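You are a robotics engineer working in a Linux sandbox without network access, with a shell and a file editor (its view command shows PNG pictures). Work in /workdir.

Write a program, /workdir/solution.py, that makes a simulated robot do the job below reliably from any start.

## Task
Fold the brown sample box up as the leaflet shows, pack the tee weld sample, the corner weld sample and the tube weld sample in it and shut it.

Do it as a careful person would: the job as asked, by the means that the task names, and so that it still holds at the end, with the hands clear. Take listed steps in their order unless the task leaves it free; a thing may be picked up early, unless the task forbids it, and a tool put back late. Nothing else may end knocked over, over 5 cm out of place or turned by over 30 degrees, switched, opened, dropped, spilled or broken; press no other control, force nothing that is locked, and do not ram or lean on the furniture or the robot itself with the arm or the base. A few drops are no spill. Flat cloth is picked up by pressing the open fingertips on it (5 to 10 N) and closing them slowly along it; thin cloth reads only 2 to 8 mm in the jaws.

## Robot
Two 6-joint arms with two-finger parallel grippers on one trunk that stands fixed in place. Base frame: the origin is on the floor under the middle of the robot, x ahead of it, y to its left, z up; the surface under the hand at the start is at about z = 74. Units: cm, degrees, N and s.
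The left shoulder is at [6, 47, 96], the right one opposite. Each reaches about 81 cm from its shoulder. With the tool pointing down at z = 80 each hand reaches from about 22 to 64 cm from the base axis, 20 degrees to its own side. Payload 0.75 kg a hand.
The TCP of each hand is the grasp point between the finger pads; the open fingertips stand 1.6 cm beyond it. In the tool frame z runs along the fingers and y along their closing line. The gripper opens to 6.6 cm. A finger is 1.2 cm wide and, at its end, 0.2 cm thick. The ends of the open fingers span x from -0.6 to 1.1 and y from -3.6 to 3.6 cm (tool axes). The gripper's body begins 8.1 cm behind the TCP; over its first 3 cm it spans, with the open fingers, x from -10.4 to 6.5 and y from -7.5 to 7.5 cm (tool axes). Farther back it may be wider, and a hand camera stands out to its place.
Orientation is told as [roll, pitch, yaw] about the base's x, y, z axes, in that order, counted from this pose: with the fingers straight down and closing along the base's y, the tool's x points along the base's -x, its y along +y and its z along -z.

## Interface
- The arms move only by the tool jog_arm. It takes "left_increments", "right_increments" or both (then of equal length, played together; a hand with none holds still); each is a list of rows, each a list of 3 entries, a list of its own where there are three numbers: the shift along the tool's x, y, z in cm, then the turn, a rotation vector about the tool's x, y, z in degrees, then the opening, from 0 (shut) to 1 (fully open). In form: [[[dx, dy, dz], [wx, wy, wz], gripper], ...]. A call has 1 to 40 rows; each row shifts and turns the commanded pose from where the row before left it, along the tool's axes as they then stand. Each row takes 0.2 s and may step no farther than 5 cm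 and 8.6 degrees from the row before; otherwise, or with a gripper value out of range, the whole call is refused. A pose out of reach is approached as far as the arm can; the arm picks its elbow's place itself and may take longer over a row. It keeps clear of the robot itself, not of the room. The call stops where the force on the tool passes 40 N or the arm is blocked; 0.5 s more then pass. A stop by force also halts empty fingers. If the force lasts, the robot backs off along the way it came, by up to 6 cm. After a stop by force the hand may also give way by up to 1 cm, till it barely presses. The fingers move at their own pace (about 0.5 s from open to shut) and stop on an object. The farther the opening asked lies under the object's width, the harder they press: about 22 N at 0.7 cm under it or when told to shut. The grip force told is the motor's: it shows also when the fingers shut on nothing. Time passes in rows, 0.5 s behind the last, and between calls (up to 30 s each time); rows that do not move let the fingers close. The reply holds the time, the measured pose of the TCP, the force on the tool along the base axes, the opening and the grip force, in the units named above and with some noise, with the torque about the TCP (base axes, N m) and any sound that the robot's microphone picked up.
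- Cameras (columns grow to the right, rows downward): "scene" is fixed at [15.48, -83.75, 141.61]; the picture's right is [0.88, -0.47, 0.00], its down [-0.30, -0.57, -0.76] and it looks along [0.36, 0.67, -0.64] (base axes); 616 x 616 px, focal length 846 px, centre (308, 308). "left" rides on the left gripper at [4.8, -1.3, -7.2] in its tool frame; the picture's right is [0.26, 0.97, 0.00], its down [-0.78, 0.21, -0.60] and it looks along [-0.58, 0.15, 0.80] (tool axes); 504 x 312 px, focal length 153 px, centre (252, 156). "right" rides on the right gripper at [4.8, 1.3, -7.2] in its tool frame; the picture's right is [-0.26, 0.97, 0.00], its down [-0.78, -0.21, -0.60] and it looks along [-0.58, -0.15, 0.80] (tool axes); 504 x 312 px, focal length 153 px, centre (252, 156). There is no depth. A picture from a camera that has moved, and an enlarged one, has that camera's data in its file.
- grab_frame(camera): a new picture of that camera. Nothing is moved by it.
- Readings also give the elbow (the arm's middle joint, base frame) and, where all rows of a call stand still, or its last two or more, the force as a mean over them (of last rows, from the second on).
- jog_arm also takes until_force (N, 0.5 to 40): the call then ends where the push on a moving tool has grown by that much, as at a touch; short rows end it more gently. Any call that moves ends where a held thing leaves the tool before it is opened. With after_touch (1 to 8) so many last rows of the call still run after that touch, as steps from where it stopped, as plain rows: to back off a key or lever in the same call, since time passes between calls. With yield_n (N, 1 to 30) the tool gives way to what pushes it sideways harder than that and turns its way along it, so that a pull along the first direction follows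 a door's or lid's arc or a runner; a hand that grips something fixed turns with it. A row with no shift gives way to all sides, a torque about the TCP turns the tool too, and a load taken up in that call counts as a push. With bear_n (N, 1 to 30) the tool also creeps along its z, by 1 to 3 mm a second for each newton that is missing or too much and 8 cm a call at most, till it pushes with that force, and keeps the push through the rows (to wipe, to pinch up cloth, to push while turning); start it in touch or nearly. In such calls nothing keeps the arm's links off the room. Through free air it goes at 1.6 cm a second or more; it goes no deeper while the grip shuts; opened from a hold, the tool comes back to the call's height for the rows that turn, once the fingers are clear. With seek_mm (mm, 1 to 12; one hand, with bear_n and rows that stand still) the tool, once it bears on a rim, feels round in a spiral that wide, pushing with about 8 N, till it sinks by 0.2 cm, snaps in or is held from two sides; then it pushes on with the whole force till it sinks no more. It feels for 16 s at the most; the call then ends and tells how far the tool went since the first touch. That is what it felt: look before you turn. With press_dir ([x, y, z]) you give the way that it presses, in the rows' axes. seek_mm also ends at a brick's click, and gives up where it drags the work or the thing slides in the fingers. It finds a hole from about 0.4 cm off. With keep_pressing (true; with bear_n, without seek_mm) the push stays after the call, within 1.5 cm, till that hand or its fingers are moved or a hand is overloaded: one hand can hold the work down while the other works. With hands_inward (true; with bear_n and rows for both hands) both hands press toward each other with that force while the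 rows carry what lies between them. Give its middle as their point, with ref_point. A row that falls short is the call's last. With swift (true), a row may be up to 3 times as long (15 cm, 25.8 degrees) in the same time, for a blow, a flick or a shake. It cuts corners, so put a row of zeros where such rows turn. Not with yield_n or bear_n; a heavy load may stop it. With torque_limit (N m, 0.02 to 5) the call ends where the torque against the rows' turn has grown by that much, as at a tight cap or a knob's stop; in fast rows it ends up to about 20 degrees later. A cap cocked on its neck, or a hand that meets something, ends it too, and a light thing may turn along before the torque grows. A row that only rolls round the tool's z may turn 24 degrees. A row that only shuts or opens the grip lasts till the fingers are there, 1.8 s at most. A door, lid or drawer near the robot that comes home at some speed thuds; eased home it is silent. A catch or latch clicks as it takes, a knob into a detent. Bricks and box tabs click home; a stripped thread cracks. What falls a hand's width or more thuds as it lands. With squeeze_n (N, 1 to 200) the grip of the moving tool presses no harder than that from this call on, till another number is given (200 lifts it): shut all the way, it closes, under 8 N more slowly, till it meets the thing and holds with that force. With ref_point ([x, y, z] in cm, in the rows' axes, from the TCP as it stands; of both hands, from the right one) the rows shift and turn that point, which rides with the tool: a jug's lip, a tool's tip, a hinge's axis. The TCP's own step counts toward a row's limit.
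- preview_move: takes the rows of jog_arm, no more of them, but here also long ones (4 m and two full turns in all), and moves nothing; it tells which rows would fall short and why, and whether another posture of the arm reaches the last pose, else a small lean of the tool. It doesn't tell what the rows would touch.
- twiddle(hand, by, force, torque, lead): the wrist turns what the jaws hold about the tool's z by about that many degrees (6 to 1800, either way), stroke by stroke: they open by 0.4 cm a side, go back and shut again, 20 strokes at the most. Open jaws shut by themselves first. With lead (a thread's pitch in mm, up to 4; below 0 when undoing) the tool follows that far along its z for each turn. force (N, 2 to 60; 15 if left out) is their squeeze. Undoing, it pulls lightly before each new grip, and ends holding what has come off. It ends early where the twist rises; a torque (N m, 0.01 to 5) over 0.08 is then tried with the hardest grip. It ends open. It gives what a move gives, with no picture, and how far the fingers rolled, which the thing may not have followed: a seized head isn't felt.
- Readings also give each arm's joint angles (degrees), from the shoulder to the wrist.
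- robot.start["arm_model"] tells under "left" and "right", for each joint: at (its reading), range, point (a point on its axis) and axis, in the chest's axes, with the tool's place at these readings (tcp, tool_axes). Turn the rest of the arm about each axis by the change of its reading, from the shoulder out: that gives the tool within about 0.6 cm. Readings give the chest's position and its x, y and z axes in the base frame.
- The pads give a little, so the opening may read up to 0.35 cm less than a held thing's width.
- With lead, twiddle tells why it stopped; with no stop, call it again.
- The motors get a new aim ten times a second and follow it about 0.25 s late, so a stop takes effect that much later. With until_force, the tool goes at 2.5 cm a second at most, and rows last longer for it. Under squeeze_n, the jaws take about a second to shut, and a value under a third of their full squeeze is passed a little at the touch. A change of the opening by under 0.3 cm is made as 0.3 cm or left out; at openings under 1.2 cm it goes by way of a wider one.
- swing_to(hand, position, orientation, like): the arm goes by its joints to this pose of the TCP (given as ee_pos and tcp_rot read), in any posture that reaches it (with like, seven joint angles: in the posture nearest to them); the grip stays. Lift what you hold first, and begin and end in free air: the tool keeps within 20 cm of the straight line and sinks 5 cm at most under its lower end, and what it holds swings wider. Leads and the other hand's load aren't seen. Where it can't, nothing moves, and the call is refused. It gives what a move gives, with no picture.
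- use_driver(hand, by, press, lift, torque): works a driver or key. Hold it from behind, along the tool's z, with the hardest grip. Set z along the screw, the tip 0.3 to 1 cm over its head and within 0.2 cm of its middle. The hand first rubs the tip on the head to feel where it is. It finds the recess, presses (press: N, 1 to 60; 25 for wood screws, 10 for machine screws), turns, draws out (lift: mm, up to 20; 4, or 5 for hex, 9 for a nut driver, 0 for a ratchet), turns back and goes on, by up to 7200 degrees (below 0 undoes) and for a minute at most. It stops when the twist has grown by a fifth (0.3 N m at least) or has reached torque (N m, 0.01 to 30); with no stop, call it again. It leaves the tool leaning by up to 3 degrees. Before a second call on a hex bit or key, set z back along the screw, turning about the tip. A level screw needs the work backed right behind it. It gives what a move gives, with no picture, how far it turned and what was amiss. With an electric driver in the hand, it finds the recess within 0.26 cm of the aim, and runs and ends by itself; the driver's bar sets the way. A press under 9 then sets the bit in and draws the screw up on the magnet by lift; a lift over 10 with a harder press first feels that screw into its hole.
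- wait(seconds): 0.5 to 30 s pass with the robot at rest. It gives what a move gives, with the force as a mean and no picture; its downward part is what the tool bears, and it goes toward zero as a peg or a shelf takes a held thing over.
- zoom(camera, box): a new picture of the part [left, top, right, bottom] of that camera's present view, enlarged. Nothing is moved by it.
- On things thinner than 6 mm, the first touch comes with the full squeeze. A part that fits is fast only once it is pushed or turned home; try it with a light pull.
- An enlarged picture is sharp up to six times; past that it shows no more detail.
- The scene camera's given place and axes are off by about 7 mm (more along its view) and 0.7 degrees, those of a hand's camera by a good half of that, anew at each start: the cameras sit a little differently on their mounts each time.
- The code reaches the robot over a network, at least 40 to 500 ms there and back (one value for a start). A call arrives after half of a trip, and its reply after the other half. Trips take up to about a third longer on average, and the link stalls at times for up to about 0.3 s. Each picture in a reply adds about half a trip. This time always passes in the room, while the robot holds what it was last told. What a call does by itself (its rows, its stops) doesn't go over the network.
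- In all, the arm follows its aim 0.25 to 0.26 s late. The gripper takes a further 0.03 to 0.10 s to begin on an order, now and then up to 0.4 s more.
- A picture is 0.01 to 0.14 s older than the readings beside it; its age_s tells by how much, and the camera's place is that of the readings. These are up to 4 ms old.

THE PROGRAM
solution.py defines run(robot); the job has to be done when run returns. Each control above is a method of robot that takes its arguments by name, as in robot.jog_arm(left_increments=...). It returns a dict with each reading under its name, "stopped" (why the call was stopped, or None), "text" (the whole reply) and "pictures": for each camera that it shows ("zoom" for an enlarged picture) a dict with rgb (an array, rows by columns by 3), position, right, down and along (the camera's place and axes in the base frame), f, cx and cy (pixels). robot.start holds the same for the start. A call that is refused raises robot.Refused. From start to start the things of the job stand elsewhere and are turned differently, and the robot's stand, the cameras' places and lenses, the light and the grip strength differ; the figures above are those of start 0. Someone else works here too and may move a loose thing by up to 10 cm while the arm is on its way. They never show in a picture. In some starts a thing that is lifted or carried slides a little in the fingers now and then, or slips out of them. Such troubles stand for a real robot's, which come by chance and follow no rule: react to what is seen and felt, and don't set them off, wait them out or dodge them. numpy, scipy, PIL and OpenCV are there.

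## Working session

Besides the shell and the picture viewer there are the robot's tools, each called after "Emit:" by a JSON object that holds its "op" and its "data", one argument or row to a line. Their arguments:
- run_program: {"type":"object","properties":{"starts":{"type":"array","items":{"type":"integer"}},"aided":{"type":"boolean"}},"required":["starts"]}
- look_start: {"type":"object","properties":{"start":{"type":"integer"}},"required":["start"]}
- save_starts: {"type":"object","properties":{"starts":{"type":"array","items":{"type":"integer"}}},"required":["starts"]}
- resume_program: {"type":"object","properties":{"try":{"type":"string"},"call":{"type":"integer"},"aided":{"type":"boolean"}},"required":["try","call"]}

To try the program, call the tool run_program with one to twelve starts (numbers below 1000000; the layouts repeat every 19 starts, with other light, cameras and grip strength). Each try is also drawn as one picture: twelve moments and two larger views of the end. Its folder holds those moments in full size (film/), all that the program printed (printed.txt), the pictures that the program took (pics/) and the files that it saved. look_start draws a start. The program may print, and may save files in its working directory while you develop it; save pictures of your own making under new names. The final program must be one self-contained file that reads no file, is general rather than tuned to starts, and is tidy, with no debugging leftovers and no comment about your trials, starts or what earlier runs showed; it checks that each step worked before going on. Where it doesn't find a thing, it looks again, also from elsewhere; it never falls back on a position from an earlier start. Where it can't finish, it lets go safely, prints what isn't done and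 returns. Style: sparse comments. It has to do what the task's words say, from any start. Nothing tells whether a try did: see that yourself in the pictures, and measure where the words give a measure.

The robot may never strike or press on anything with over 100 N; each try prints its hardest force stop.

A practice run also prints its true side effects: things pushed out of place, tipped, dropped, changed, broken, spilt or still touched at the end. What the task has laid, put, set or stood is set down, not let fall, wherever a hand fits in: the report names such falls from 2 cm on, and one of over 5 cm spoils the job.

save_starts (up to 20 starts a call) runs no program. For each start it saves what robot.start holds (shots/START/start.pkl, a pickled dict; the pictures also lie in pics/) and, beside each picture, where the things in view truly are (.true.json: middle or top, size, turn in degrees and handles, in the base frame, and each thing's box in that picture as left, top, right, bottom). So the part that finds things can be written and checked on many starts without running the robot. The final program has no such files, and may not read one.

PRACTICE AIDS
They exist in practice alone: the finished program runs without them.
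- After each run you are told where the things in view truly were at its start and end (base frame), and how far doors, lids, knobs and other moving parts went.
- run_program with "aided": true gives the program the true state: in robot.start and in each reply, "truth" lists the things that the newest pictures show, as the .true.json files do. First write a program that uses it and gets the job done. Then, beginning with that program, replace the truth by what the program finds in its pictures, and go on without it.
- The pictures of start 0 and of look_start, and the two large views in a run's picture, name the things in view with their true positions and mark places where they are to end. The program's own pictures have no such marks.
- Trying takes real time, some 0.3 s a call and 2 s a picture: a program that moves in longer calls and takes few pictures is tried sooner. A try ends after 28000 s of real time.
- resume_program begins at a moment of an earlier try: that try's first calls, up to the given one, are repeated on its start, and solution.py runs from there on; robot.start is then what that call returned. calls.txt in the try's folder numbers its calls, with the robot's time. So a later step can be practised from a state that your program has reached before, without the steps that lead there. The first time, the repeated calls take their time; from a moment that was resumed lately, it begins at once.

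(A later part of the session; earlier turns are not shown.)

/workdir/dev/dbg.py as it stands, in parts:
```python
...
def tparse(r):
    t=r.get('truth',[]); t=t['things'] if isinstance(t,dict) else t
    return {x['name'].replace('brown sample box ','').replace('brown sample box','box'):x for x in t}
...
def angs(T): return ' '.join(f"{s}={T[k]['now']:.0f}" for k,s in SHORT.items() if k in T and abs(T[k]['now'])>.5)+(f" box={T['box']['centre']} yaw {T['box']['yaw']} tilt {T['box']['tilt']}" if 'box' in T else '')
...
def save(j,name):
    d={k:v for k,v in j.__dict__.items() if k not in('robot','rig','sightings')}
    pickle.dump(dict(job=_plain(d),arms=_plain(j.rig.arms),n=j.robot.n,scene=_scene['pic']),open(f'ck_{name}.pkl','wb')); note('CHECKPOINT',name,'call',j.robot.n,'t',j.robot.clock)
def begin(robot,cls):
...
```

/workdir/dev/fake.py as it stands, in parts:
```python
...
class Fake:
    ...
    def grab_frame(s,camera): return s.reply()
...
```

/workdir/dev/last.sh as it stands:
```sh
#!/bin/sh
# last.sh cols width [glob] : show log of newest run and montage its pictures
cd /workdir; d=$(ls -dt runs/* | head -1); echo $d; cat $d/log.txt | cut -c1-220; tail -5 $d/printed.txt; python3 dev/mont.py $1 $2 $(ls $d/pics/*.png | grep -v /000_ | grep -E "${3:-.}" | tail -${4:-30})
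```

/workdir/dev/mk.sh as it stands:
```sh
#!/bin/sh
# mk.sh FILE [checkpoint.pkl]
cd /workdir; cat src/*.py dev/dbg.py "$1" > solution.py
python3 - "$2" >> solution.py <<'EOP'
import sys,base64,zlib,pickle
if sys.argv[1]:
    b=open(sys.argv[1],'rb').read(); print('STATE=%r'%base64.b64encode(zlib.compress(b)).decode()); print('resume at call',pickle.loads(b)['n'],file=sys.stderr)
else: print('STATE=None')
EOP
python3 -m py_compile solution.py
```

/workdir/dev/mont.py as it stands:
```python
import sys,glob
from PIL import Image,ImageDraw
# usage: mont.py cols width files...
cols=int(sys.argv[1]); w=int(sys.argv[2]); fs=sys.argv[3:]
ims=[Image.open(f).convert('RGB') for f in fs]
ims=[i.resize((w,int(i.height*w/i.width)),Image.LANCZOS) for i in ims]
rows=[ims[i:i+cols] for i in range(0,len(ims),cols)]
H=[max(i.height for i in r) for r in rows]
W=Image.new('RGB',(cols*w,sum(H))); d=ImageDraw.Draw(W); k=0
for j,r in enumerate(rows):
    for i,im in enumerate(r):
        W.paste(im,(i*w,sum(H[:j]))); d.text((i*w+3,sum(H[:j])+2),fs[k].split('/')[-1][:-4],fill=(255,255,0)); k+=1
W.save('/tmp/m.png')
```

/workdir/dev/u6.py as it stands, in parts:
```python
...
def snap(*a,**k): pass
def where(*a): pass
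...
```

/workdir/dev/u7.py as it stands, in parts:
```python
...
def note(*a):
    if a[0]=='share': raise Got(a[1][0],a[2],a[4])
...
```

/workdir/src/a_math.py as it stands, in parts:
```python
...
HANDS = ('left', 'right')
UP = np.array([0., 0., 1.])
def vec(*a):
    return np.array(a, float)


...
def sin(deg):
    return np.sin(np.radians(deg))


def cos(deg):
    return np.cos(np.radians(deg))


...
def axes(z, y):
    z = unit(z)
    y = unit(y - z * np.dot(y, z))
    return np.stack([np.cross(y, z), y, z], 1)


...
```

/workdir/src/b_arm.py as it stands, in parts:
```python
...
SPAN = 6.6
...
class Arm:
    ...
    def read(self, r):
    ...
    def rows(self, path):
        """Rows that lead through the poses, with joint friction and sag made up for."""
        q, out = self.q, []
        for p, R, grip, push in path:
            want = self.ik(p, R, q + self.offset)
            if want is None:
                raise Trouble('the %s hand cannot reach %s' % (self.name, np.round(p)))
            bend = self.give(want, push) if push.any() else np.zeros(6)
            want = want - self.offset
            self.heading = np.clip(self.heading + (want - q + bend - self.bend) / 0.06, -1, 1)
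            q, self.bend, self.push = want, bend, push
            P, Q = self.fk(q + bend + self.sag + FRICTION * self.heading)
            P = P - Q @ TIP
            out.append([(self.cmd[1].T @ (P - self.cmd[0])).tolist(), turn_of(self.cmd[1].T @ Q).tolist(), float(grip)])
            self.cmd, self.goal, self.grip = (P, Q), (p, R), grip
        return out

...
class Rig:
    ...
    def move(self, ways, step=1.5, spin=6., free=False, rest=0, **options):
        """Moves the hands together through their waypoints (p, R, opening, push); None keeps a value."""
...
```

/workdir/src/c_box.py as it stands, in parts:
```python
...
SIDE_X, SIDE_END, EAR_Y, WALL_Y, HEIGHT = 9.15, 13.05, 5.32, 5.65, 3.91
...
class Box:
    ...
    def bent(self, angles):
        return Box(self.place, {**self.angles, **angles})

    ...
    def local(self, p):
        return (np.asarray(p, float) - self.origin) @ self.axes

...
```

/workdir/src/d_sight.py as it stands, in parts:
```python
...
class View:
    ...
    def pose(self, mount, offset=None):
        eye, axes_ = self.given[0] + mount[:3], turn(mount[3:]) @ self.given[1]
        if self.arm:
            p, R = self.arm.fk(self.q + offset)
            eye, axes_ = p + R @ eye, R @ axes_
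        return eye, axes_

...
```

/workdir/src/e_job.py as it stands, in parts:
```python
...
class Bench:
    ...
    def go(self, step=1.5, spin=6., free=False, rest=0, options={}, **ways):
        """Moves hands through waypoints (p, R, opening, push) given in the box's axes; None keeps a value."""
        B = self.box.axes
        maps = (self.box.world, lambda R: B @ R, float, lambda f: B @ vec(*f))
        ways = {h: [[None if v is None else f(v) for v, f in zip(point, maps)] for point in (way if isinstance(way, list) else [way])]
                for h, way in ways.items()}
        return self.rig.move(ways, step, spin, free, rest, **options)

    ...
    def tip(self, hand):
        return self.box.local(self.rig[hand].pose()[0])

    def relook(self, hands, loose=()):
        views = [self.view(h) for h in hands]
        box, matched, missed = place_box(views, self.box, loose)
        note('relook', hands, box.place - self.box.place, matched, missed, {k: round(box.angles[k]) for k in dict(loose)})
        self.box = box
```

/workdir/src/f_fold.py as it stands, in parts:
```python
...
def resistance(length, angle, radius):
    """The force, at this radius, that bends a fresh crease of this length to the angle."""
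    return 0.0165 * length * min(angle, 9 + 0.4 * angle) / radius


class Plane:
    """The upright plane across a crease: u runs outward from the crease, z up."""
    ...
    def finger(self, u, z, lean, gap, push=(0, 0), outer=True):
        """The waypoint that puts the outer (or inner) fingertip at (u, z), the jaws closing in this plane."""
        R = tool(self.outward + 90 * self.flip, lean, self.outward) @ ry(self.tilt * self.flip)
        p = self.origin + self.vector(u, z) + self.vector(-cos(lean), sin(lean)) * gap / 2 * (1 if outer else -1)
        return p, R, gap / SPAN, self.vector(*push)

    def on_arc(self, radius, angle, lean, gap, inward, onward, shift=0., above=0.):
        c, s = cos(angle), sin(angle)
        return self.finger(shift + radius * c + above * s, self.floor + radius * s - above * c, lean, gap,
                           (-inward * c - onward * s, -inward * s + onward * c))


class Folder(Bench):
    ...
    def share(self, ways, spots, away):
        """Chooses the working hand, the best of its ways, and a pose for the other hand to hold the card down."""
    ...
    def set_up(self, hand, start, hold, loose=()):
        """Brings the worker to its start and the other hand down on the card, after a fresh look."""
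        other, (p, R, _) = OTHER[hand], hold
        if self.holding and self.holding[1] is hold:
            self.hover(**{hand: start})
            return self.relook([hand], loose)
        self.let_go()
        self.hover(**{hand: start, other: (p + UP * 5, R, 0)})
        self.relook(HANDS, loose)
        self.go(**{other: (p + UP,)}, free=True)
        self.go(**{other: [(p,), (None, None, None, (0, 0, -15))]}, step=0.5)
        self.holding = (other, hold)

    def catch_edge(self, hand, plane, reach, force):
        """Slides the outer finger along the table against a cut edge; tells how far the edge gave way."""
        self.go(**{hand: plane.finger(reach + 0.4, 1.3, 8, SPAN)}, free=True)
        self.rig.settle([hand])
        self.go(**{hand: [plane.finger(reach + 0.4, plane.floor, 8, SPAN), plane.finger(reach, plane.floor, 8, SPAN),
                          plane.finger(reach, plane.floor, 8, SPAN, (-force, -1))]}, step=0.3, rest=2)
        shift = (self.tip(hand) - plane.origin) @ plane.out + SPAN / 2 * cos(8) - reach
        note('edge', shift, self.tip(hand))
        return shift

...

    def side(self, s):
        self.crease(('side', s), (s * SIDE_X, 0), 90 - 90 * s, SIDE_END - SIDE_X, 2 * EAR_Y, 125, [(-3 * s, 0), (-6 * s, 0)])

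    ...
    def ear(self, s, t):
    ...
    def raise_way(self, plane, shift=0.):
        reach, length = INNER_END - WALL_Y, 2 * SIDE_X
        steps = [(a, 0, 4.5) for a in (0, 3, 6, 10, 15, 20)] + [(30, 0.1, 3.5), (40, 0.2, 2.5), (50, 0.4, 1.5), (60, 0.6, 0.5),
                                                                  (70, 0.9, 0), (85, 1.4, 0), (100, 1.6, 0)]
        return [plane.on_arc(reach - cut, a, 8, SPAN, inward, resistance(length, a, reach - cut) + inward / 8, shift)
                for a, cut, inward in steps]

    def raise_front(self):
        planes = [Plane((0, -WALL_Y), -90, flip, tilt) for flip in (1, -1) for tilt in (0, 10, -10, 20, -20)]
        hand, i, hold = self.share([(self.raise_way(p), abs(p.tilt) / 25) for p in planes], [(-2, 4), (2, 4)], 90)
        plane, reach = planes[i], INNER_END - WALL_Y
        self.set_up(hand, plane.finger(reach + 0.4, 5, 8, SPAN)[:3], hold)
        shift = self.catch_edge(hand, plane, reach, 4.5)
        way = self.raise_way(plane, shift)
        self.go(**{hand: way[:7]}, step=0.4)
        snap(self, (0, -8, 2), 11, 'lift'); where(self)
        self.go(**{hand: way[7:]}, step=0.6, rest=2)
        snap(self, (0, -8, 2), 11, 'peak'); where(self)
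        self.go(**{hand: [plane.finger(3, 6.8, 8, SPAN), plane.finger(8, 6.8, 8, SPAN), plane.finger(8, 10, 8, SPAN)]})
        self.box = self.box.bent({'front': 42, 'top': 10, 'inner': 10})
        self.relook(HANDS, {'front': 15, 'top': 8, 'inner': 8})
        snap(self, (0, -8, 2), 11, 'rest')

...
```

Emit:
{"op": "resume_program", "data": {
  "try": "023_start8",
  "call": 21,
  "aided": true
}}

```text
start 8: the program ran to its end; ended at 119 s after 61 calls; force stops 0; side effects: lab box is still touched; picture: runs/025_start8/film.png
truly, at the start (base frame, cm): brown sample box middle [36.2, -3.8, 74.1], turned -35.0 degrees; tee weld sample middle [39.6, 24.8, 75.0], turned -35.0 degrees; brown sample box inside top [36.3, -3.6, 74.3], turned -35.0 degrees; corner weld sample middle [23.7, 20.0, 75.0], turned 99.0 degrees; tube weld sample middle [62.7, -18.0, 75.0], turned 59.0 degrees; brown sample box right front ear middle [40.7, -16.5, 74.1], turned to -0.0 degrees (shut 90.0, open 0.0); brown sample box right side middle [45.2, -10.2, 74.1], turned to 0.0 degrees (shut 90.0, open 0.0); brown sample box wall top middle [30.4, -11.8, 74.1], turned to -0.0 degrees (shut 90.0, open 0.0); brown sample box front wall middle [31.7, -10.0, 74.1], turned to -0.0 degrees (shut 90.0, open 0.0); brown sample box inner wall middle [29.1, -13.7, 74.1], turned to -0.0 degrees (shut 90.0, open 0.0); brown sample box right back ear middle [49.6, -4.0, 74.1], turned to 0.0 degrees (shut 90.0, open 0.0); brown sample box left lid wing middle [36.6, 14.3, 74.1], turned to 0.0 degrees (shut 90.0, open 0.0); brown sample box left back ear middle [31.5, 8.8, 74.1], turned to 0.0 degrees (shut 90.0, open 0.0); brown sample box back wall middle [40.6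, 2.5, 74.1], turned to -0.0 degrees (shut 90.0, open 0.0); brown sample box left front ear middle [22.6, -3.7, 74.1], turned to -0.0 degrees (shut 90.0, open 0.0); brown sample box left side middle [27.1, 2.7, 74.1], turned to 0.0 degrees (shut 90.0, open 0.0)
truly, at the end (base frame, cm): brown sample box middle [38.2, -4.9, 74.1], turned -39.0 degrees; tee weld sample middle [39.6, 24.8, 75.0], turned -35.0 degrees; brown sample box inside top [38.3, -4.8, 74.3], turned -39.0 degrees; corner weld sample middle [23.7, 20.0, 75.0], turned 99.0 degrees; tube weld sample middle [62.7, -18.0, 75.0], turned 59.0 degrees; brown sample box right side middle [46.9, -11.9, 74.2], turned to 0.2 degrees (shut 90.0, open 0.0); brown sample box left side middle [29.6, 2.1, 74.2], turned to 0.7 degrees (shut 90.0, open 0.0); brown sample box right back ear middle [51.6, -6.0, 74.2], turned to 0.2 degrees (shut 90.0, open 0.0); brown sample box right front ear middle [42.0, -17.9, 74.2], turned to 0.0 degrees (shut 90.0, open 0.0); brown sample box front wall middle [33.4, -10.9, 74.2], turned to 0.1 degrees (shut 90.0, open 0.0); brown sample box back wall middle [43.0, 1.0, 74.1], turned to 0.1 degrees (shut 90.0, open 0.0); brown sample box left back ear middle [34.4, 7.9, 74.2], turned to 0.1 degrees (shut 90.0, open 0.0); brown sample box left front ear middle [24.7, -4.0, 74.2], turned to 0.0 degrees (shut 90.0, open 0.0); brown sample box wall top middle [32.0, -12.6, 74.2], turned to -0.0 degrees (shut 90.0, open 0.0); brown sample box inner wall middle [30.6, -14.4, 74.2], turned to -0.0 degrees (shut 90.0, open 0.0); brown sample box right lid wing middle [55.5, 0.3, 74.2], turned to 0.0 degrees (shut 90.0, open 0.0)
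truly, parts that move: brown sample box right front ear turns from 90 (shut) to 0 (open) degrees: -0 at the start, -0 to -0 on the way, 0 at the end; brown sample box right side turns from 90 (shut) to 0 (open) degrees: 0 at the start, 0 to 0.2 on the way, 0.2 at the end; brown sample box wall top turns from 90 (shut) to 0 (open) degrees: -0 at the start, -0 to -0 on the way, -0 at the end; brown sample box front wall turns from 90 (shut) to 0 (open) degrees: -0 at the start, -0 to 0.1 on the way, 0.1 at the end; brown sample box inner wall turns from 90 (shut) to 0 (open) degrees: -0 at the start, -0 to -0 on the way, -0 at the end; brown sample box right back ear turns from 90 (shut) to 0 (open) degrees: 0 at the start, 0 to 0.2 on the way, 0.2 at the end; brown sample box left lid wing turns from 90 (shut) to 0 (open) degrees: 0 at the start, 0 to 0 on the way, -0 at the end; brown sample box left back ear turns from 90 (shut) to 0 (open) degrees: 0 at the start, 0 to 0.1 on the way, 0.1 at the end
```

```bash
cd /workdir && dev/last.sh 4 420 left 8
```

```text
runs/025_start8
share left 0 margin 2.64 hold [6.   0.   0.52] [ 0.44 -0.    0.9 ] [ 0.64 -0.71 -0.31]
relook ('left', 'right') [-0.15 -0.07  0.23] 162 25 {}
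[ 35.79  -4.32 -35.64]
lean 8 tilt 0 z 0 fz 3 F 3 tan 1 step 0.3 [ 0.4   0.07 -0.11] [-0.1   0.07 -0.26] [-0.24  0.37 -0.33] -> ls=5 box=[36.5, -3.9, 74.1] yaw -36.0 tilt 0 holder [ 6.29 -0.16  0.28]
relook ['left'] [ 0.15 -0.1  -0.68] 111 14 {}
[ 35.94  -4.41 -36.33]
lean 8 tilt 0 z 0 fz 3 F 2 tan 1 step 0.3 [ 0.39  0.06 -0.1 ] [-0.13  0.11 -0.2 ] [-0.19  0.23 -0.23] -> ls=3 box=[36.6, -3.9, 74.1] yaw -36.0 tilt 0 holder [ 6.22 -0.09  0.3 ]
relook ['left'] [ 0.11 -0.07 -0.26] 118 12 {}
[ 36.05  -4.49 -36.58]
lean 8 tilt 0 z 0 fz 1 F 3 tan 1 step 0.3 [ 0.46  0.06 -0.2 ] [-0.27  0.12 -0.31] [-0.31  0.4  -0.32] -> ls=5 box=[36.8, -4.1, 74.1] yaw -36.0 tilt 0 holder [ 6.33 -0.1   0.28]
relook ['left'] [ 0.19 -0.12 -0.42] 113 12 {}
[ 36.25  -4.61 -37.  ]
lean 8 tilt 0 z 0 fz 3 F 4 tan 1 step 0.3 [ 0.46  0.06 -0.06] [-0.2   0.05 -0.28] [-0.31  0.16 -0.33] -> ls=3 box=[37.0, -4.2, 74.1] yaw -37.0 tilt 0 holder [ 6.32 -0.08  0.28]
relook ['left'] [ 0.19 -0.12 -0.37] 114 17 {}
[ 36.43  -4.73 -37.37]
lean 8 tilt 0 z 0 fz 6 F 4 tan 1 step 0.3 [ 0.6   0.05 -0.2 ] [-0.2   0.04 -0.51] [-0.42  0.29 -0.47] -> ls=4 box=[37.3, -4.4, 74.1] yaw -37.0 tilt 0 holder [ 6.43 -0.08  0.29]
relook ['left'] [ 0.28 -0.18 -0.35] 113 10 {}
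[ 36.71  -4.91 -37.72]
lean 20 tilt 0 z 0 fz 3 F 4 tan 1 step 0.3 [ 0.47  0.07 -0.05] [-0.12  0.15 -0.17] [-0.29  0.41 -0.26] -> ls=4 box=[37.5, -4.5, 74.1] yaw -38.0 tilt 0 holder [ 6.3  -0.09  0.28]
relook ['left'] [ 0.21 -0.2  -0.46] 119 9 {}
[ 36.92  -5.11 -38.18]
lean 8 tilt 0 z 0 fz 3 F 5 tan 1 step 0.3 [ 0.56  0.03 -0.1 ] [-0.19  0.07 -0.33] [-0.37  0.29 -0.32] -> ls=4 box=[37.8, -4.7, 74.1] yaw -38.0 tilt 0 holder [ 6.37 -0.01  0.3 ]
relook ['left'] [ 0.26 -0.12 -0.4 ] 116 12 {}
[ 37.18  -5.23 -38.58]
lean 8 tilt 0 z 0 fz 3 F 6 tan 1 step 0.3 [ 0.58  0.03 -0.01] [-0.34  0.12 -0.37] [-0.62  0.35 -0.4 ] -> ls=4 box=[38.2, -4.9, 74.1] yaw -39.0 tilt 0 holder [ 6.6  -0.05  0.28]
relook ['left'] [ 0.48 -0.25 -0.91] 115 10 {}
[ 37.66  -5.48 -39.49]
```

```bash
cd /workdir && python3 - <<'EOF'
import re
s=open('src/f_fold.py').read()
a=s.index("    def catch_edge"); b=s.index("    def side(self, s)")
s=s[:a]+'''    def touch_down(self, hand, plane, reach):
        """Sets the outer finger on the table beside a cut edge; gives the way on to that edge."""
        self.go(**{hand: plane.finger(reach + 0.6, 1.3, 8, SPAN)}, free=True)
        self.go(**{hand: [plane.finger(reach + 0.6, 0, 8, SPAN), plane.finger(reach + 0.6, 0, 8, SPAN, (0, -3))]}, step=0.5)
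        note('down', self.tip(hand))
        return [plane.finger(reach - 0.1, 0, 8, SPAN, (0, -3)), plane.finger(reach - 0.1, 0, 8, SPAN, (-4, -3))]

    def press_home(self, hand, within=0.12):
        """Leads the hand on till the fingertip has got to its goal."""
        arm = self.rig[hand]
        goal = arm.goal[0]
        for _ in range(4):
            miss = goal - arm.pose()[0]
            note('   miss', self.box.axes.T @ miss)
            if np.linalg.norm(miss) < within:
                break
            self.rig.move({hand: [(arm.goal[0] + 0.8 * miss,)]}, step=0.5)

    def crease_way(self, plane, reach, length, angle):
        steps = [(a, 0.1, 4.5) for a in (8, 20, 30, 40)] + [(50, 0.1, 3.5), (60, 0.1, 2), (70, 0.3, 0), (80, 0.7, 0)]
        steps += [(a, 0.9, 0) for a in np.linspace(90, angle, int(angle - 90) // 10 + 1)]
        return [plane.on_arc(reach - cut, a, 8, SPAN, inward, 0.8 * resistance(length, a, reach - cut) + inward / 6, 0, -0.2 * cut)
                for a, cut, inward in steps]

    def crease(self, name, origin, outward, reach, length, angle, spots, loose=()):
        planes = [Plane(origin, outward, flip, tilt) for flip in (1, -1) for tilt in (0, 10, -10, 20, -20)]
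        hand, i, hold = self.share([(self.crease_way(p, reach, length, angle), abs(p.tilt) / 25) for p in planes], spots, outward + 180)
        plane = planes[i]
        self.set_up(hand, plane.finger(reach + 0.6, 5, 8, SPAN)[:3], hold, loose)
        self.go(**{hand: self.touch_down(hand, plane, reach) + self.crease_way(plane, reach, length, angle)}, step=0.5)
        snap(self, (*origin, 2), 7, 'arc'); where(self)
        self.press_home(hand)
        snap(self, (*origin, 2), 7, 'peak'); where(self)
        self.go(**{hand: [plane.on_arc(reach - 0.5, 90, 8, SPAN, 0, 0), plane.finger(2.5, reach + 0.3, 8, SPAN),
                          plane.finger(2.5, reach + 3, 8, SPAN)]})
        self.box = self.box.bent({name: 0.6 * (angle - 15)})
        self.relook(HANDS, {name: 15})
        snap(self, (*origin, 2), 7, 'rest')

'''+s[b:]
s=s.replace('''        shift = self.catch_edge(hand, plane, reach, 4.5)
        way = self.raise_way(plane, shift)
        self.go(**{hand: way[:7]}, step=0.4)
''','''        way = self.raise_way(plane)
        self.go(**{hand: self.touch_down(hand, plane, reach) + way[1:7]}, step=0.5)
''')
s=s.replace("(None, None, None, (0, 0, -15))","(None, None, None, (0, 0, -18))")
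open('src/f_fold.py','w').write(s)
EOF
cat > dev/f3.py <<'EOF'
def run(robot):
    j=begin(robot,Folder)
    j.side(1); j.side(-1); save(j,'sides')
    j.ear(-1,1); j.ear(-1,-1); j.ear(1,1); j.ear(1,-1); snap(j); save(j,'ears')
EOF
dev/mk.sh dev/f3.py runs/023_start8/ck_survey.pkl
```

```text
resume at call 21
```

Emit:
{"op": "resume_program", "data": {
  "try": "023_start8",
  "call": 21,
  "aided": true
}}

```text
start 8: the program ran to its end; ended at 170 s after 86 calls; force stops 0; side effects: lab box is still touched; picture: runs/026_start8/film.png
truly, at the start (base frame, cm): brown sample box middle [36.2, -3.8, 74.1], turned -35.0 degrees; tee weld sample middle [39.6, 24.8, 75.0], turned -35.0 degrees; brown sample box inside top [36.3, -3.6, 74.3], turned -35.0 degrees; corner weld sample middle [23.7, 20.0, 75.0], turned 99.0 degrees; tube weld sample middle [62.7, -18.0, 75.0], turned 59.0 degrees; brown sample box right front ear middle [40.7, -16.5, 74.1], turned to -0.0 degrees (shut 90.0, open 0.0); brown sample box right side middle [45.2, -10.2, 74.1], turned to 0.0 degrees (shut 90.0, open 0.0); brown sample box wall top middle [30.4, -11.8, 74.1], turned to -0.0 degrees (shut 90.0, open 0.0); brown sample box front wall middle [31.7, -10.0, 74.1], turned to -0.0 degrees (shut 90.0, open 0.0); brown sample box inner wall middle [29.1, -13.7, 74.1], turned to -0.0 degrees (shut 90.0, open 0.0); brown sample box right back ear middle [49.6, -4.0, 74.1], turned to 0.0 degrees (shut 90.0, open 0.0); brown sample box left lid wing middle [36.6, 14.3, 74.1], turned to 0.0 degrees (shut 90.0, open 0.0); brown sample box left back ear middle [31.5, 8.8, 74.1], turned to 0.0 degrees (shut 90.0, open 0.0); brown sample box back wall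 middle [40.6, 2.5, 74.1], turned to -0.0 degrees (shut 90.0, open 0.0); brown sample box left front ear middle [22.6, -3.7, 74.1], turned to -0.0 degrees (shut 90.0, open 0.0); brown sample box left side middle [27.1, 2.7, 74.1], turned to 0.0 degrees (shut 90.0, open 0.0)
truly, at the end (base frame, cm): brown sample box middle [36.4, -3.9, 74.1], turned -37.0 degrees; tee weld sample middle [39.6, 24.8, 75.0], turned -35.0 degrees; brown sample box inside top [36.5, -3.7, 74.3], turned -37.0 degrees; corner weld sample middle [23.7, 20.0, 75.0], turned 99.0 degrees; tube weld sample middle [62.7, -18.0, 75.0], turned 59.0 degrees; brown sample box left side middle [27.5, 2.8, 74.1], turned to 0.1 degrees (shut 90.0, open 0.0); brown sample box right front ear middle [40.6, -16.6, 74.8], turned to -0.0 degrees (shut 90.0, open 0.0); brown sample box left back ear middle [32.0, 8.8, 74.2], turned to 0.1 degrees (shut 90.0, open 0.0); brown sample box left front ear middle [22.9, -3.4, 74.2], turned to 0.0 degrees (shut 90.0, open 0.0); brown sample box front wall middle [31.8, -10.0, 74.2], turned to 0.0 degrees (shut 90.0, open 0.0); brown sample box wall top middle [30.5, -11.8, 74.2], turned to -0.0 degrees (shut 90.0, open 0.0); brown sample box back wall middle [40.9, 2.3, 74.1], turned to 0.1 degrees (shut 90.0, open 0.0); brown sample box inner wall middle [29.1, -13.6, 74.2], turned to -0.0 degrees (shut 90.0, open 0.0); brown sample box right side middle [45.2, -10.4, 74.8], turned to 18.6 degrees (shut 90.0, open 0.0); brown sample box left lid wing middle [37.2, 14.2, 74.2], turned to -0.0 degrees (shut 90.0, open 0.0); brown sample box lid middle [45.2, 8.0, 74.2], turned to -0.1 degrees (shut 90.0, open 0.0)
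truly, parts that move: brown sample box right front ear turns from 90 (shut) to 0 (open) degrees: -0 at the start, -0 to -0 on the way, -0 at the end; brown sample box right side turns from 90 (shut) to 0 (open) degrees: 0 at the start, 0 to 18.7 on the way, 18.6 at the end; brown sample box wall top turns from 90 (shut) to 0 (open) degrees: -0 at the start, -0 to -0 on the way, -0 at the end; brown sample box front wall turns from 90 (shut) to 0 (open) degrees: -0 at the start, -0 to -0 on the way, 0 at the end; brown sample box inner wall turns from 90 (shut) to 0 (open) degrees: -0 at the start, -0 to -0 on the way, -0 at the end; brown sample box right back ear turns from 90 (shut) to 0 (open) degrees: 0 at the start, 0 to 0.1 on the way, 0 at the end; brown sample box left lid wing turns from 90 (shut) to 0 (open) degrees: 0 at the start, 0 to 0 on the way, -0 at the end; brown sample box left back ear turns from 90 (shut) to 0 (open) degrees: 0 at the start, 0 to 0.1 on the way, 0.1 at the end
```

```bash
cd /workdir && dev/last.sh 5 380 zoom 15
```

```text
runs/026_start8
share right 6 margin 3 hold [-6.    0.    0.62] [-0.32  0.56  0.77] [ 0.34  0.82 -0.45]
relook ('left', 'right') [-0.09 -0.09 -0.09] 176 59 {}
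down [10.53 -0.02  0.44]
SNAP 30 t=55.7 arc rs=19 box=[36.1, -3.7, 74.1] yaw -36.0 tilt 0
   l [-6.12  0.12  0.5 ] want [-6.   -0.    0.62] F [ 1.92 -1.45 19.9 ] g 0.0 r [ 2.19 -0.17  2.74] want [ 4.01 -0.    3.01] F [ 1.29 -0.92  4.1 ] g 6.59
   miss [1.82 0.17 0.27]
   miss [ 0.5  -0.09  0.03]
   miss [-0.05 -0.28 -0.1 ]
   miss [-0.    0.18  0.36]
SNAP 35 t=59.6 peak rs=19 box=[36.1, -3.7, 74.1] yaw -36.0 tilt 0
   l [-6.12  0.12  0.5 ] want [-6.   -0.    0.62] F [ 1.63 -0.55 20.9 ] g 0.0 r [ 4.06 -0.1   2.99] want [ 5.82 -0.01  3.46] F [-0.36 -2.73 -4.5 ] g 6.59
relook ('left', 'right') [-0.07  0.06 -0.17] 129 25 {('side', 1): 20}
SNAP 39 t=61.4 rest rs=19 box=[36.1, -3.7, 74.1] yaw -36.0 tilt 0
share left 0 margin 2.86 hold [6.   0.   0.62] [ 0.32 -0.56  0.77] [-0.34 -0.82 -0.45]
relook ('left', 'right') [-0.15 -0.01  0.05] 199 27 {}
down [-10.35  -0.     0.54]
SNAP 49 t=85.7 arc rs=19 box=[36.3, -3.9, 74.1] yaw -37.0 tilt 0
   l [-3.32  0.64  2.78] want [-4.01 -0.    2.92] F [-14.12   6.29   2.4 ] g 6.59 r [ 6.25 -0.33  0.44] want [ 6.   -0.    0.62] F [-0.94  1.29 19.6 ] g 0.0
   miss [-0.69 -0.64  0.14]
   miss [-0.06 -0.1   0.29]
   miss [-0.01 -0.1   0.16]
   miss [ 0.06 -0.06  0.06]
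SNAP 53 t=88.5 peak rs=19 box=[36.3, -4.0, 74.1] yaw -37.0 tilt 0
   l [-4.08  0.06  2.86] want [-4.62 -0.67  3.4 ] F [12.37 -5.09 -4.9 ] g 6.59 r [ 6.24 -0.34  0.44] want [ 6.   -0.    0.62] F [-1.58  1.32 20.3 ] g 0.0
relook ('left', 'right') [ 0.06 -0.04 -1.75] 148 50 {('side', -1): 41}
SNAP 57 t=90.6 rest rs=19 box=[36.3, -4.0, 74.1] yaw -37.0 tilt 0
CHECKPOINT sides call 57 t 90.6
share left 26 margin 3 hold [6.   0.   0.62] [ 0.32 -0.56  0.77] [-0.34 -0.82 -0.45]
relook ['left'] [-0.35  0.13 -1.81] 24 24 {}
   miss [0.28 0.53 0.25]
   miss [0.13 0.13 0.03]
   miss [0.02 0.11 0.01]
SNAP 64 t=109.0 peak rs=19 box=[36.3, -4.0, 74.1] yaw -37.0 tilt 0
   l [-7.91  2.91  2.39] want [-7.55  3.55  2.63] F [ 9.35 -4.07 -5.7 ] g 0.0 r [6.55 0.14 0.44] want [6.28 0.49 0.62] F [-1.59  0.5  20.8 ] g 0.0
relook ('left', 'right') [ 0.31 -0.2   0.96] 61 83 {('back ear', -1): 80, ('side', -1): 41}
SNAP 68 t=111.5 rest rs=19 box=[36.3, -4.0, 74.1] yaw -37.0 tilt 0
share left 26 margin 2.57 hold [6.   0.   0.62] [ 0.32 -0.56  0.77] [-0.34 -0.82 -0.45]
relook ['left'] [0.43 0.61 1.48] 21 44 {}
   miss [ 0.14 -0.31  0.32]
   miss [-0.04  0.03 -0.  ]
SNAP 74 t=123.7 peak rs=19 box=[36.3, -4.0, 74.1] yaw -37.0 tilt 0
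   l [-7.84 -3.05  2.4 ] want [-7.77 -3.27  2.65] F [-1.73  2.45 -4.9 ] g 0.0 r [ 6.2  -0.93  0.44] want [ 5.95 -0.56  0.62] F [-0.57  1.08 20.8 ] g 0.0
relook ('left', 'right') [ 0.06 -1.   -0.08] 65 72 {('front ear', -1): 80, ('side', -1): 58}
SNAP 78 t=126.2 rest rs=19 box=[36.3, -4.0, 74.1] yaw -37.0 tilt 0
share right 134 margin 3 hold [-6.    0.    0.34] [-0.1   0.18  0.98] [0.87 0.5  0.  ]
relook ('left', 'right') [-0.11  0.29  0.18] 115 61 {}
   miss [-0.72  0.24  0.29]
   miss [-0.29  0.17  0.15]
   miss [-0.11 -0.01  0.  ]
SNAP 89 t=146.1 peak rs=19 box=[36.4, -3.9, 74.1] yaw -37.0 tilt 0
   l [-6.17 -0.02  0.34] want [-6.   -0.    0.34] F [-0.71 -1.54 19.2 ] g 0.0 r [7.99 3.03 2.4 ] want [7.07 3.35 2.75] F [ 0.08  0.06 -6.1 ] g 0.0
relook ('left', 'right') [ 0.04 -0.1  -0.13] 91 70 {('back ear', 1): 80, ('side', 1): 13}
SNAP 93 t=148.6 rest rs=19 box=[36.4, -3.9, 74.1] yaw -37.0 tilt 0
share right 24 margin 3 hold [-6.    0.    0.34] [-0.1   0.18  0.98] [0.87 0.5  0.  ]
relook ['right'] [-0.02  0.44 -0.64] 41 34 {}
   miss [-0.68  0.01 -0.09]
   miss [-0.16 -0.18 -0.03]
   miss [-0.1  -0.09  0.09]
   miss [-0.06  0.11  0.18]
SNAP 102 t=166.7 peak rs=19 box=[36.4, -3.9, 74.1] yaw -37.0 tilt 0
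   l [-5.97 -0.35  0.34] want [-5.8  -0.36  0.34] F [ 0.36 -2.25 19.6 ] g 0.0 r [ 7.74 -3.41  2.31] want [ 7.08 -3.13  2.52] F [ 1.12  1.   -4.7 ] g 0.0
relook ('left', 'right') [ 0.04 -0.42  0.15] 28 61 {('front ear', 1): 75, ('side', 1): 9}
SNAP 106 t=169.1 rest rs=19 box=[36.4, -3.9, 74.1] yaw -37.0 tilt 0
SNAP 107 t=169.1  rs=19 box=[36.4, -3.9, 74.1] yaw -37.0 tilt 0
CHECKPOINT ears call 107 t 169.1
```

```bash
cd /workdir && python3 - <<'EOF'
s=open('src/b_arm.py').read()
s=s.replace("""            self.heading = np.clip(self.heading + (want - q + bend - self.bend) / 0.06, -1, 1)
""","""            drive = want - q + (bend - self.bend) * (np.abs(want - q) < 0.03)
            self.heading = np.clip(self.heading + drive / 0.06, -1, 1)
""")
open('src/b_arm.py','w').write(s)
EOF
cat > dev/f4.py <<'EOF'
def run(robot):
    j=begin(robot,Folder)
    for s,name in ((1,'right side'),(-1,'left side')):
        planes=[Plane((s*SIDE_X,0),90-90*s,flip,tilt) for flip in (1,-1) for tilt in (0,10,-10,20,-20)]
        hand,i,hold=j.share([(j.crease_way(p,3.9,10.6,125),abs(p.tilt)/25) for p in planes],[(-3*s,0),(-6*s,0)],90+90*s)
        pl=planes[i]; j.set_up(hand,pl.finger(4.5,5,8,SPAN)[:3],hold); note(j.box.place,pl.flip,pl.tilt)
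        def at(p=None):
            p,R=p or j.rig[hand].pose()
            t=j.box.local(p)-pl.origin; R=j.box.axes.T@R; c=[t+R[:,1]*s*j.rig[hand].gap/2 for s in (1,-1)]; c=max(c,key=lambda p:p@pl.out)
            u,z=c@pl.out,c[2]-pl.floor+0.11
            return vec(u,z,c@np.cross(UP,pl.out),np.hypot(u,z),np.degrees(np.arctan2(z,u)))
        def rep(tag):
            note(tag,'is',at(),'want',at(j.rig[hand].goal),angs(tparse(j.robot.grab_frame(camera=hand))),'t',j.robot.clock)
        j.go(**{hand:j.touch_down(hand,pl,3.9)},step=0.5,rest=1); rep('edge')
        way=j.crease_way(pl,3.9,10.6,125)
        for a,b in ((0,2),(2,4),(4,6),(6,8),(8,10),(10,99)):
            j.go(**{hand:way[a:b]},step=0.5); rep(b)
        j.go(**{hand: [pl.on_arc(3.4, 90, 8, SPAN, 0, 0), pl.finger(2.5, 4.2, 8, SPAN), pl.finger(2.5, 7, 8, SPAN)]}); rep('rest')
EOF
dev/mk.sh dev/f4.py runs/023_start8/ck_survey.pkl
```

```text
resume at call 21
```

Emit:
{"op": "resume_program", "data": {
  "try": "023_start8",
  "call": 21,
  "aided": true
}}

```text
start 8: the program ran to its end; ended at 94 s after 47 calls; force stops 0; side effects: lab box is still touched; picture: runs/027_start8/film.png
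truly, at the start (base frame, cm): brown sample box middle [36.2, -3.8, 74.1], turned -35.0 degrees; tee weld sample middle [39.6, 24.8, 75.0], turned -35.0 degrees; brown sample box inside top [36.3, -3.6, 74.3], turned -35.0 degrees; corner weld sample middle [23.7, 20.0, 75.0], turned 99.0 degrees; tube weld sample middle [62.7, -18.0, 75.0], turned 59.0 degrees; brown sample box right front ear middle [40.7, -16.5, 74.1], turned to -0.0 degrees (shut 90.0, open 0.0); brown sample box right side middle [45.2, -10.2, 74.1], turned to 0.0 degrees (shut 90.0, open 0.0); brown sample box wall top middle [30.4, -11.8, 74.1], turned to -0.0 degrees (shut 90.0, open 0.0); brown sample box front wall middle [31.7, -10.0, 74.1], turned to -0.0 degrees (shut 90.0, open 0.0); brown sample box inner wall middle [29.1, -13.7, 74.1], turned to -0.0 degrees (shut 90.0, open 0.0); brown sample box right back ear middle [49.6, -4.0, 74.1], turned to 0.0 degrees (shut 90.0, open 0.0); brown sample box left lid wing middle [36.6, 14.3, 74.1], turned to 0.0 degrees (shut 90.0, open 0.0); brown sample box left back ear middle [31.5, 8.8, 74.1], turned to 0.0 degrees (shut 90.0, open 0.0); brown sample box back wall middle [40.6, 2.5, 74.1], turned to -0.0 degrees (shut 90.0, open 0.0); brown sample box left front ear middle [22.6, -3.7, 74.1], turned to -0.0 degrees (shut 90.0, open 0.0); brown sample box left side middle [27.1, 2.7, 74.1], turned to 0.0 degrees (shut 90.0, open 0.0)
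truly, at the end (base frame, cm): brown sample box middle [36.4, -4.1, 74.1], turned -37.0 degrees; tee weld sample middle [39.6, 24.8, 75.0], turned -35.0 degrees; brown sample box inside top [36.5, -3.9, 74.3], turned -37.0 degrees; corner weld sample middle [23.7, 20.0, 75.0], turned 99.0 degrees; tube weld sample middle [62.7, -18.0, 75.0], turned 59.0 degrees; brown sample box right side middle [45.2, -10.6, 74.9], turned to 21.7 degrees (shut 90.0, open 0.0); brown sample box right front ear middle [40.6, -16.8, 74.9], turned to -0.0 degrees (shut 90.0, open 0.0); brown sample box left side middle [27.5, 2.6, 74.3], turned to 5.0 degrees (shut 90.0, open 0.0); brown sample box right back ear middle [49.7, -4.5, 74.9], turned to 0.1 degrees (shut 90.0, open 0.0); brown sample box front wall middle [31.8, -10.2, 74.2], turned to 0.0 degrees (shut 90.0, open 0.0); brown sample box back wall middle [40.9, 2.1, 74.1], turned to 0.2 degrees (shut 90.0, open 0.0); brown sample box left back ear middle [32.0, 8.6, 74.3], turned to 0.1 degrees (shut 90.0, open 0.0); brown sample box left front ear middle [22.9, -3.7, 74.3], turned to 0.0 degrees (shut 90.0, open 0.0); brown sample box wall top middle [30.5, -12.0, 74.2], turned to -0.0 degrees (shut 90.0, open 0.0); brown sample box inner wall middle [29.1, -13.8, 74.2], turned to -0.0 degrees (shut 90.0, open 0.0); brown sample box right lid wing middle [53.4, 1.9, 74.2], turned to -0.0 degrees (shut 90.0, open 0.0)
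truly, parts that move: brown sample box right front ear turns from 90 (shut) to 0 (open) degrees: -0 at the start, -0 to -0 on the way, -0 at the end; brown sample box right side turns from 90 (shut) to 0 (open) degrees: 0 at the start, 0 to 39.6 on the way, 21.7 at the end; brown sample box wall top turns from 90 (shut) to 0 (open) degrees: -0 at the start, -0 to -0 on the way, -0 at the end; brown sample box front wall turns from 90 (shut) to 0 (open) degrees: -0 at the start, -0 to -0 on the way, 0 at the end; brown sample box inner wall turns from 90 (shut) to 0 (open) degrees: -0 at the start, -0 to -0 on the way, -0 at the end; brown sample box right back ear turns from 90 (shut) to 0 (open) degrees: 0 at the start, 0 to 0.1 on the way, 0.1 at the end; brown sample box left lid wing turns from 90 (shut) to 0 (open) degrees: 0 at the start, 0 to 0 on the way, -0 at the end; brown sample box left back ear turns from 90 (shut) to 0 (open) degrees: 0 at the start, 0 to 0.1 on the way, 0.1 at the end
```

```bash
cd /workdir && dev/last.sh 5 380 . 20
```

```text
runs/027_start8
share right 6 margin 3 hold [-6.    0.    0.62] [-0.32  0.56  0.77] [ 0.34  0.82 -0.45]
relook ('left', 'right') [-0.1  -0.1  -0.07] 177 60 {}
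[ 35.85  -4.35 -35.94] -1 10
down [10.39 -0.1   0.44]
edge is [ 3.81 -0.05 -0.05  3.81 -0.78] want [ 3.8  -0.09 -0.    3.8  -1.3 ]  box=[36.2, -3.8, 74.1] yaw -35.0 tilt 0 t 51.1
2 is [ 3.62  1.04 -0.12  3.77 16.06] want [ 3.56  1.43  0.    3.84 21.88] rs=16 box=[36.1, -3.7, 74.1] yaw -36.0 tilt 0 t 52.7
4 is [ 2.91  2.42 -0.13  3.79 39.69] want [ 2.89  2.57  0.    3.87 41.6 ] rs=40 box=[36.1, -3.7, 74.1] yaw -36.0 tilt 0 t 54.4
6 is [ 0.41  3.2   0.1   3.22 82.74] want [ 1.88  3.41  0.    3.89 61.17] rs=22 box=[36.1, -3.7, 74.1] yaw -36.0 tilt 0 t 56.0
8 is [ -1.25   2.97   0.07   3.22 112.79] want [ 0.41  3.29  0.    3.31 82.84] rs=22 box=[36.1, -3.7, 74.1] yaw -36.0 tilt 0 t 57.7
10 is [ -2.73   2.7    0.07   3.84 135.27] want [ -0.79   3.01  -0.     3.11 104.66] rs=22 box=[36.1, -3.7, 74.1] yaw -36.0 tilt 0 t 59.3
99 is [ -3.72   2.04  -0.17   4.24 151.28] want [ -1.87   2.46   0.     3.1  127.23] rs=22 box=[36.1, -3.7, 74.1] yaw -36.0 tilt 0 t 60.9
rest is [ 2.55  6.59 -0.14  7.07 68.82] want [ 2.5   6.91 -0.    7.35 70.16] rs=22 box=[36.1, -3.7, 74.1] yaw -36.0 tilt 0 t 62.9
share left 0 margin 2.88 hold [6.   0.   0.62] [ 0.56 -0.32  0.77] [ 0.12 -0.88 -0.45]
relook ('left', 'right') [-0.06  0.    0.21] 157 54 {}
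[ 35.79  -4.34 -35.73] 1 0
down [-10.5    0.07   0.52]
edge is [ 3.77  0.16 -0.15  3.77  2.42] want [ 3.8   0.   -0.    3.8   0.01] rs=22 box=[36.3, -4.0, 74.1] yaw -36.0 tilt 0 t 82.1
2 is [ 3.68  0.71 -0.17  3.75 10.89] want [ 3.56  1.43 -0.    3.84 21.88] ls=9 rs=22 box=[36.3, -4.0, 74.1] yaw -36.0 tilt 0 t 83.8
4 is [ 3.41  1.51 -0.27  3.73 23.87] want [ 2.89  2.57 -0.    3.87 41.6 ] ls=21 rs=22 box=[36.4, -4.0, 74.1] yaw -37.0 tilt 0 t 85.4
6 is [ 1.1   3.27 -0.99  3.45 71.45] want [ 1.88  3.41 -0.    3.89 61.17] ls=5 rs=22 box=[36.4, -4.0, 74.1] yaw -37.0 tilt 0 t 87.0
8 is [-0.13  3.32 -0.58  3.32 92.32] want [ 0.41  3.29 -0.    3.31 82.84] ls=5 rs=22 box=[36.4, -4.0, 74.1] yaw -37.0 tilt 0 t 88.6
10 is [ -1.36   2.89  -0.64   3.19 115.22] want [ -0.79   3.01  -0.     3.11 104.66] ls=5 rs=22 box=[36.4, -4.0, 74.1] yaw -37.0 tilt 0 t 90.2
99 is [ -2.37   2.32  -0.62   3.31 135.67] want [ -1.87   2.46   0.     3.1  127.23] ls=5 rs=22 box=[36.4, -4.1, 74.1] yaw -37.0 tilt 0 t 91.8
rest is [ 2.68  6.73  0.01  7.24 68.31] want [ 2.5   7.    0.    7.43 70.38] ls=5 rs=22 box=[36.4, -4.1, 74.1] yaw -37.0 tilt 0 t 93.8
```

```bash
cd /workdir && python3 - <<'EOF'
s=open('src/f_fold.py').read()
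a=s.index("    def touch_down"); b=s.index("    def side(self, s)")
s=s[:a]+'''    def pick_edge(self, hand, plane, reach, angle, force=5.5):
        """Lifts a flat panel by friction on its cut edge, so that it stays off the table when let go."""
        self.go(**{hand: plane.finger(reach + 0.5, 1.3, 8, SPAN)}, free=True)
        self.go(**{hand: [plane.finger(reach + 0.5, 0, 8, SPAN), plane.finger(reach + 0.5, 0, 8, SPAN, (0, -4))]}, step=0.5)
        self.go(**{hand: [plane.finger(reach - 0.1, 0, 8, SPAN, (-force / 2, -4)), plane.finger(reach - 0.1, 0, 8, SPAN, (-force, -3))]}, step=0.4, rest=1)
        note('edge', plane.outer(self.box, self.rig[hand]))
        self.go(**{hand: [plane.on_arc(reach - 0.1 - a / 200, a, 8, SPAN, force, 1.5) for a in np.linspace(0, angle, 5)[1:]]}, step=0.6)
        miss = reach * sin(angle) - plane.outer(self.box, self.rig[hand])[1]
        note('lifted', plane.outer(self.box, self.rig[hand]))
        if miss > 0.4:
            self.go(**{hand: (self.box.local(self.rig[hand].goal[0]) + UP * miss,)}, step=0.4)
            note('lifted', plane.outer(self.box, self.rig[hand]))
        note(angs(tparse(self.robot.grab_frame(camera=hand))))
        self.go(**{hand: [plane.on_arc(reach, 0.7 * angle, 8, SPAN, 1, 0), plane.finger(reach + 0.6, 1.3, 8, SPAN)]}, step=0.8)

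    def press_home(self, hand, within=0.12):
        """Leads the hand on till the fingertip has got to its goal."""
        arm = self.rig[hand]
        goal = arm.goal[0]
        for _ in range(4):
            miss = goal - arm.pose()[0]
            note('   miss', self.box.axes.T @ miss)
            if np.linalg.norm(miss) < within:
                break
            self.rig.move({hand: [(arm.goal[0] + 0.8 * miss,)]}, step=0.5)

    def crease_way(self, plane, reach, length, angle):
        way = [plane.finger(reach + 0.5, plane.floor, 8, SPAN)]
        for a, below, force in ((7, 0.5, 2), (14, 0.7, 3), (22, 0.85, 3), (32, 1, 3), (45, 1.2, 2.8), (60, 1.2, 2.2), (75, 1.1, 2)):
            way.append(plane.finger(reach * cos(a) + 0.15 * sin(a) - 0.14 * below, plane.floor + reach * sin(a) - below, 8, SPAN, (-force, 0)))
        return way + [plane.on_arc(reach - 1, a, 8, SPAN, 0, 0.75 * resistance(length, a, reach - 1), 0, -0.15)
                      for a in np.linspace(90, angle, int(angle - 90) // 10 + 1)]

    def crease(self, name, origin, outward, reach, length, angle, spots, loose=()):
        planes = [Plane(origin, outward, flip, tilt) for flip in (1, -1) for tilt in (0, 10, -10, 20, -20)]
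        hand, i, hold = self.share([(self.crease_way(p, reach, length, angle), abs(p.tilt) / 25) for p in planes], spots, outward + 180)
        plane = planes[i]
        self.set_up(hand, plane.finger(reach + 0.5, 5, 8, SPAN)[:3], hold, loose)
        self.pick_edge(hand, plane, reach, 35)
        way = self.crease_way(plane, reach, length, angle)
        self.go(**{hand: way[0]}, step=0.6)
        note('low', plane.outer(self.box, self.rig[hand]), angs(tparse(self.robot.grab_frame(camera=hand))))
        self.go(**{hand: way[1:]}, step=0.5)
        snap(self, (*origin, 2), 7, 'arc'); where(self)
        self.press_home(hand)
        snap(self, (*origin, 2), 7, 'peak'); where(self)
        self.go(**{hand: [plane.on_arc(reach - 0.5, 90, 8, SPAN, 0, 0), plane.finger(2.5, reach + 0.3, 8, SPAN),
                          plane.finger(2.5, reach + 3, 8, SPAN)]})
        self.box = self.box.bent({name: 0.6 * (angle - 15)})
        self.relook(HANDS, {name: 15})
        snap(self, (*origin, 2), 7, 'rest')

'''+s[b:]
s=s.replace('''    def on_arc(self''','''    def outer(self, box, arm):
        """Where the outer fingertip is, as (u, z)."""
        p, R = arm.pose()
        tips = box.local([p + R[:, 1] * arm.gap / 2, p - R[:, 1] * arm.gap / 2]) - self.origin
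        return max(((tip @ self.out, tip[2]) for tip in tips))

    def on_arc(self''')
s=s.replace("return max(((tip @ self.out, tip[2]) for tip in tips))","return vec(*max((tip @ self.out, tip[2]) for tip in tips))")
open('src/f_fold.py','w').write(s)
EOF
cat > dev/f3.py <<'EOF'
def run(robot):
    j=begin(robot,Folder)
    j.side(1); j.side(-1); save(j,'sides')
EOF
dev/mk.sh dev/f3.py runs/023_start8/ck_survey.pkl
```

```text
resume at call 21
```

Emit:
{"op": "resume_program", "data": {
  "try": "023_start8",
  "call": 21,
  "aided": true
}}

```text
start 8: the program ran to its end; ended at 101 s after 50 calls; force stops 0; side effects: lab box is still touched; picture: runs/028_start8/film.png
truly, at the start (base frame, cm): brown sample box middle [36.2, -3.8, 74.1], turned -35.0 degrees; tee weld sample middle [39.6, 24.8, 75.0], turned -35.0 degrees; brown sample box inside top [36.3, -3.6, 74.3], turned -35.0 degrees; corner weld sample middle [23.7, 20.0, 75.0], turned 99.0 degrees; tube weld sample middle [62.7, -18.0, 75.0], turned 59.0 degrees; brown sample box right front ear middle [40.7, -16.5, 74.1], turned to -0.0 degrees (shut 90.0, open 0.0); brown sample box right side middle [45.2, -10.2, 74.1], turned to 0.0 degrees (shut 90.0, open 0.0); brown sample box wall top middle [30.4, -11.8, 74.1], turned to -0.0 degrees (shut 90.0, open 0.0); brown sample box front wall middle [31.7, -10.0, 74.1], turned to -0.0 degrees (shut 90.0, open 0.0); brown sample box inner wall middle [29.1, -13.7, 74.1], turned to -0.0 degrees (shut 90.0, open 0.0); brown sample box right back ear middle [49.6, -4.0, 74.1], turned to 0.0 degrees (shut 90.0, open 0.0); brown sample box left lid wing middle [36.6, 14.3, 74.1], turned to 0.0 degrees (shut 90.0, open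 0.0); brown sample box left back ear middle [31.5, 8.8, 74.1], turned to 0.0 degrees (shut 90.0, open 0.0); brown sample box back wall middle [40.6, 2.5, 74.1], turned to -0.0 degrees (shut 90.0, open 0.0); brown sample box left front ear middle [22.6, -3.7, 74.1], turned to -0.0 degrees (shut 90.0, open 0.0); brown sample box left side middle [27.1, 2.7, 74.1], turned to 0.0 degrees (shut 90.0, open 0.0)
truly, at the end (base frame, cm): brown sample box middle [36.3, -4.4, 74.1], turned -35.0 degrees; tee weld sample middle [39.6, 24.8, 75.0], turned -35.0 degrees; brown sample box inside top [36.4, -4.2, 74.3], turned -35.0 degrees; corner weld sample middle [23.7, 20.0, 75.0], turned 99.0 degrees; tube weld sample middle [62.7, -18.0, 75.0], turned 59.0 degrees; brown sample box right side middle [44.2, -9.9, 76.0], turned to 74.0 degrees (shut 90.0, open 0.0); brown sample box left side middle [28.1, 1.3, 75.9], turned to 66.1 degrees (shut 90.0, open 0.0); brown sample box front wall middle [31.9, -10.6, 74.2], turned to 0.0 degrees (shut 90.0, open 0.0); brown sample box right front ear middle [39.8, -16.3, 76.0], turned to -0.0 degrees (shut 90.0, open 0.0); brown sample box left back ear middle [32.4, 7.5, 75.9], turned to 0.1 degrees (shut 90.0, open 0.0); brown sample box wall top middle [30.6, -12.5, 74.2], turned to -0.0 degrees (shut 90.0, open 0.0); brown sample box back wall middle [40.6, 1.9, 74.1], turned to 0.1 degrees (shut 90.0, open 0.0); brown sample box right back ear middle [48.5, -3.7, 76.0], turned to 0.0 degrees (shut 90.0, open 0.0); brown sample box left front ear middle [23.7, -5.1, 75.9], turned to 0.0 degrees (shut 90.0, open 0.0); brown sample box inner wall middle [29.4, -14.4, 74.2], turned to -0.0 degrees (shut 90.0, open 0.0); brown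 sample box left lid wing middle [36.5, 13.7, 74.2], turned to -0.0 degrees (shut 90.0, open 0.0)
truly, parts that move: brown sample box right front ear turns from 90 (shut) to 0 (open) degrees: -0 at the start, -0 to -0 on the way, -0 at the end; brown sample box right side turns from 90 (shut) to 0 (open) degrees: 0 at the start, 0 to 132.7 on the way, 74 at the end; brown sample box wall top turns from 90 (shut) to 0 (open) degrees: -0 at the start, -0 to -0 on the way, -0 at the end; brown sample box front wall turns from 90 (shut) to 0 (open) degrees: -0 at the start, -0 to -0 on the way, 0 at the end; brown sample box inner wall turns from 90 (shut) to 0 (open) degrees: -0 at the start, -0 to -0 on the way, -0 at the end; brown sample box right back ear turns from 90 (shut) to 0 (open) degrees: 0 at the start, 0 to 0 on the way, 0 at the end; brown sample box left lid wing turns from 90 (shut) to 0 (open) degrees: 0 at the start, 0 to 0 on the way, -0 at the end; brown sample box left back ear turns from 90 (shut) to 0 (open) degrees: 0 at the start, 0 to 0.1 on the way, 0.1 at the end
```

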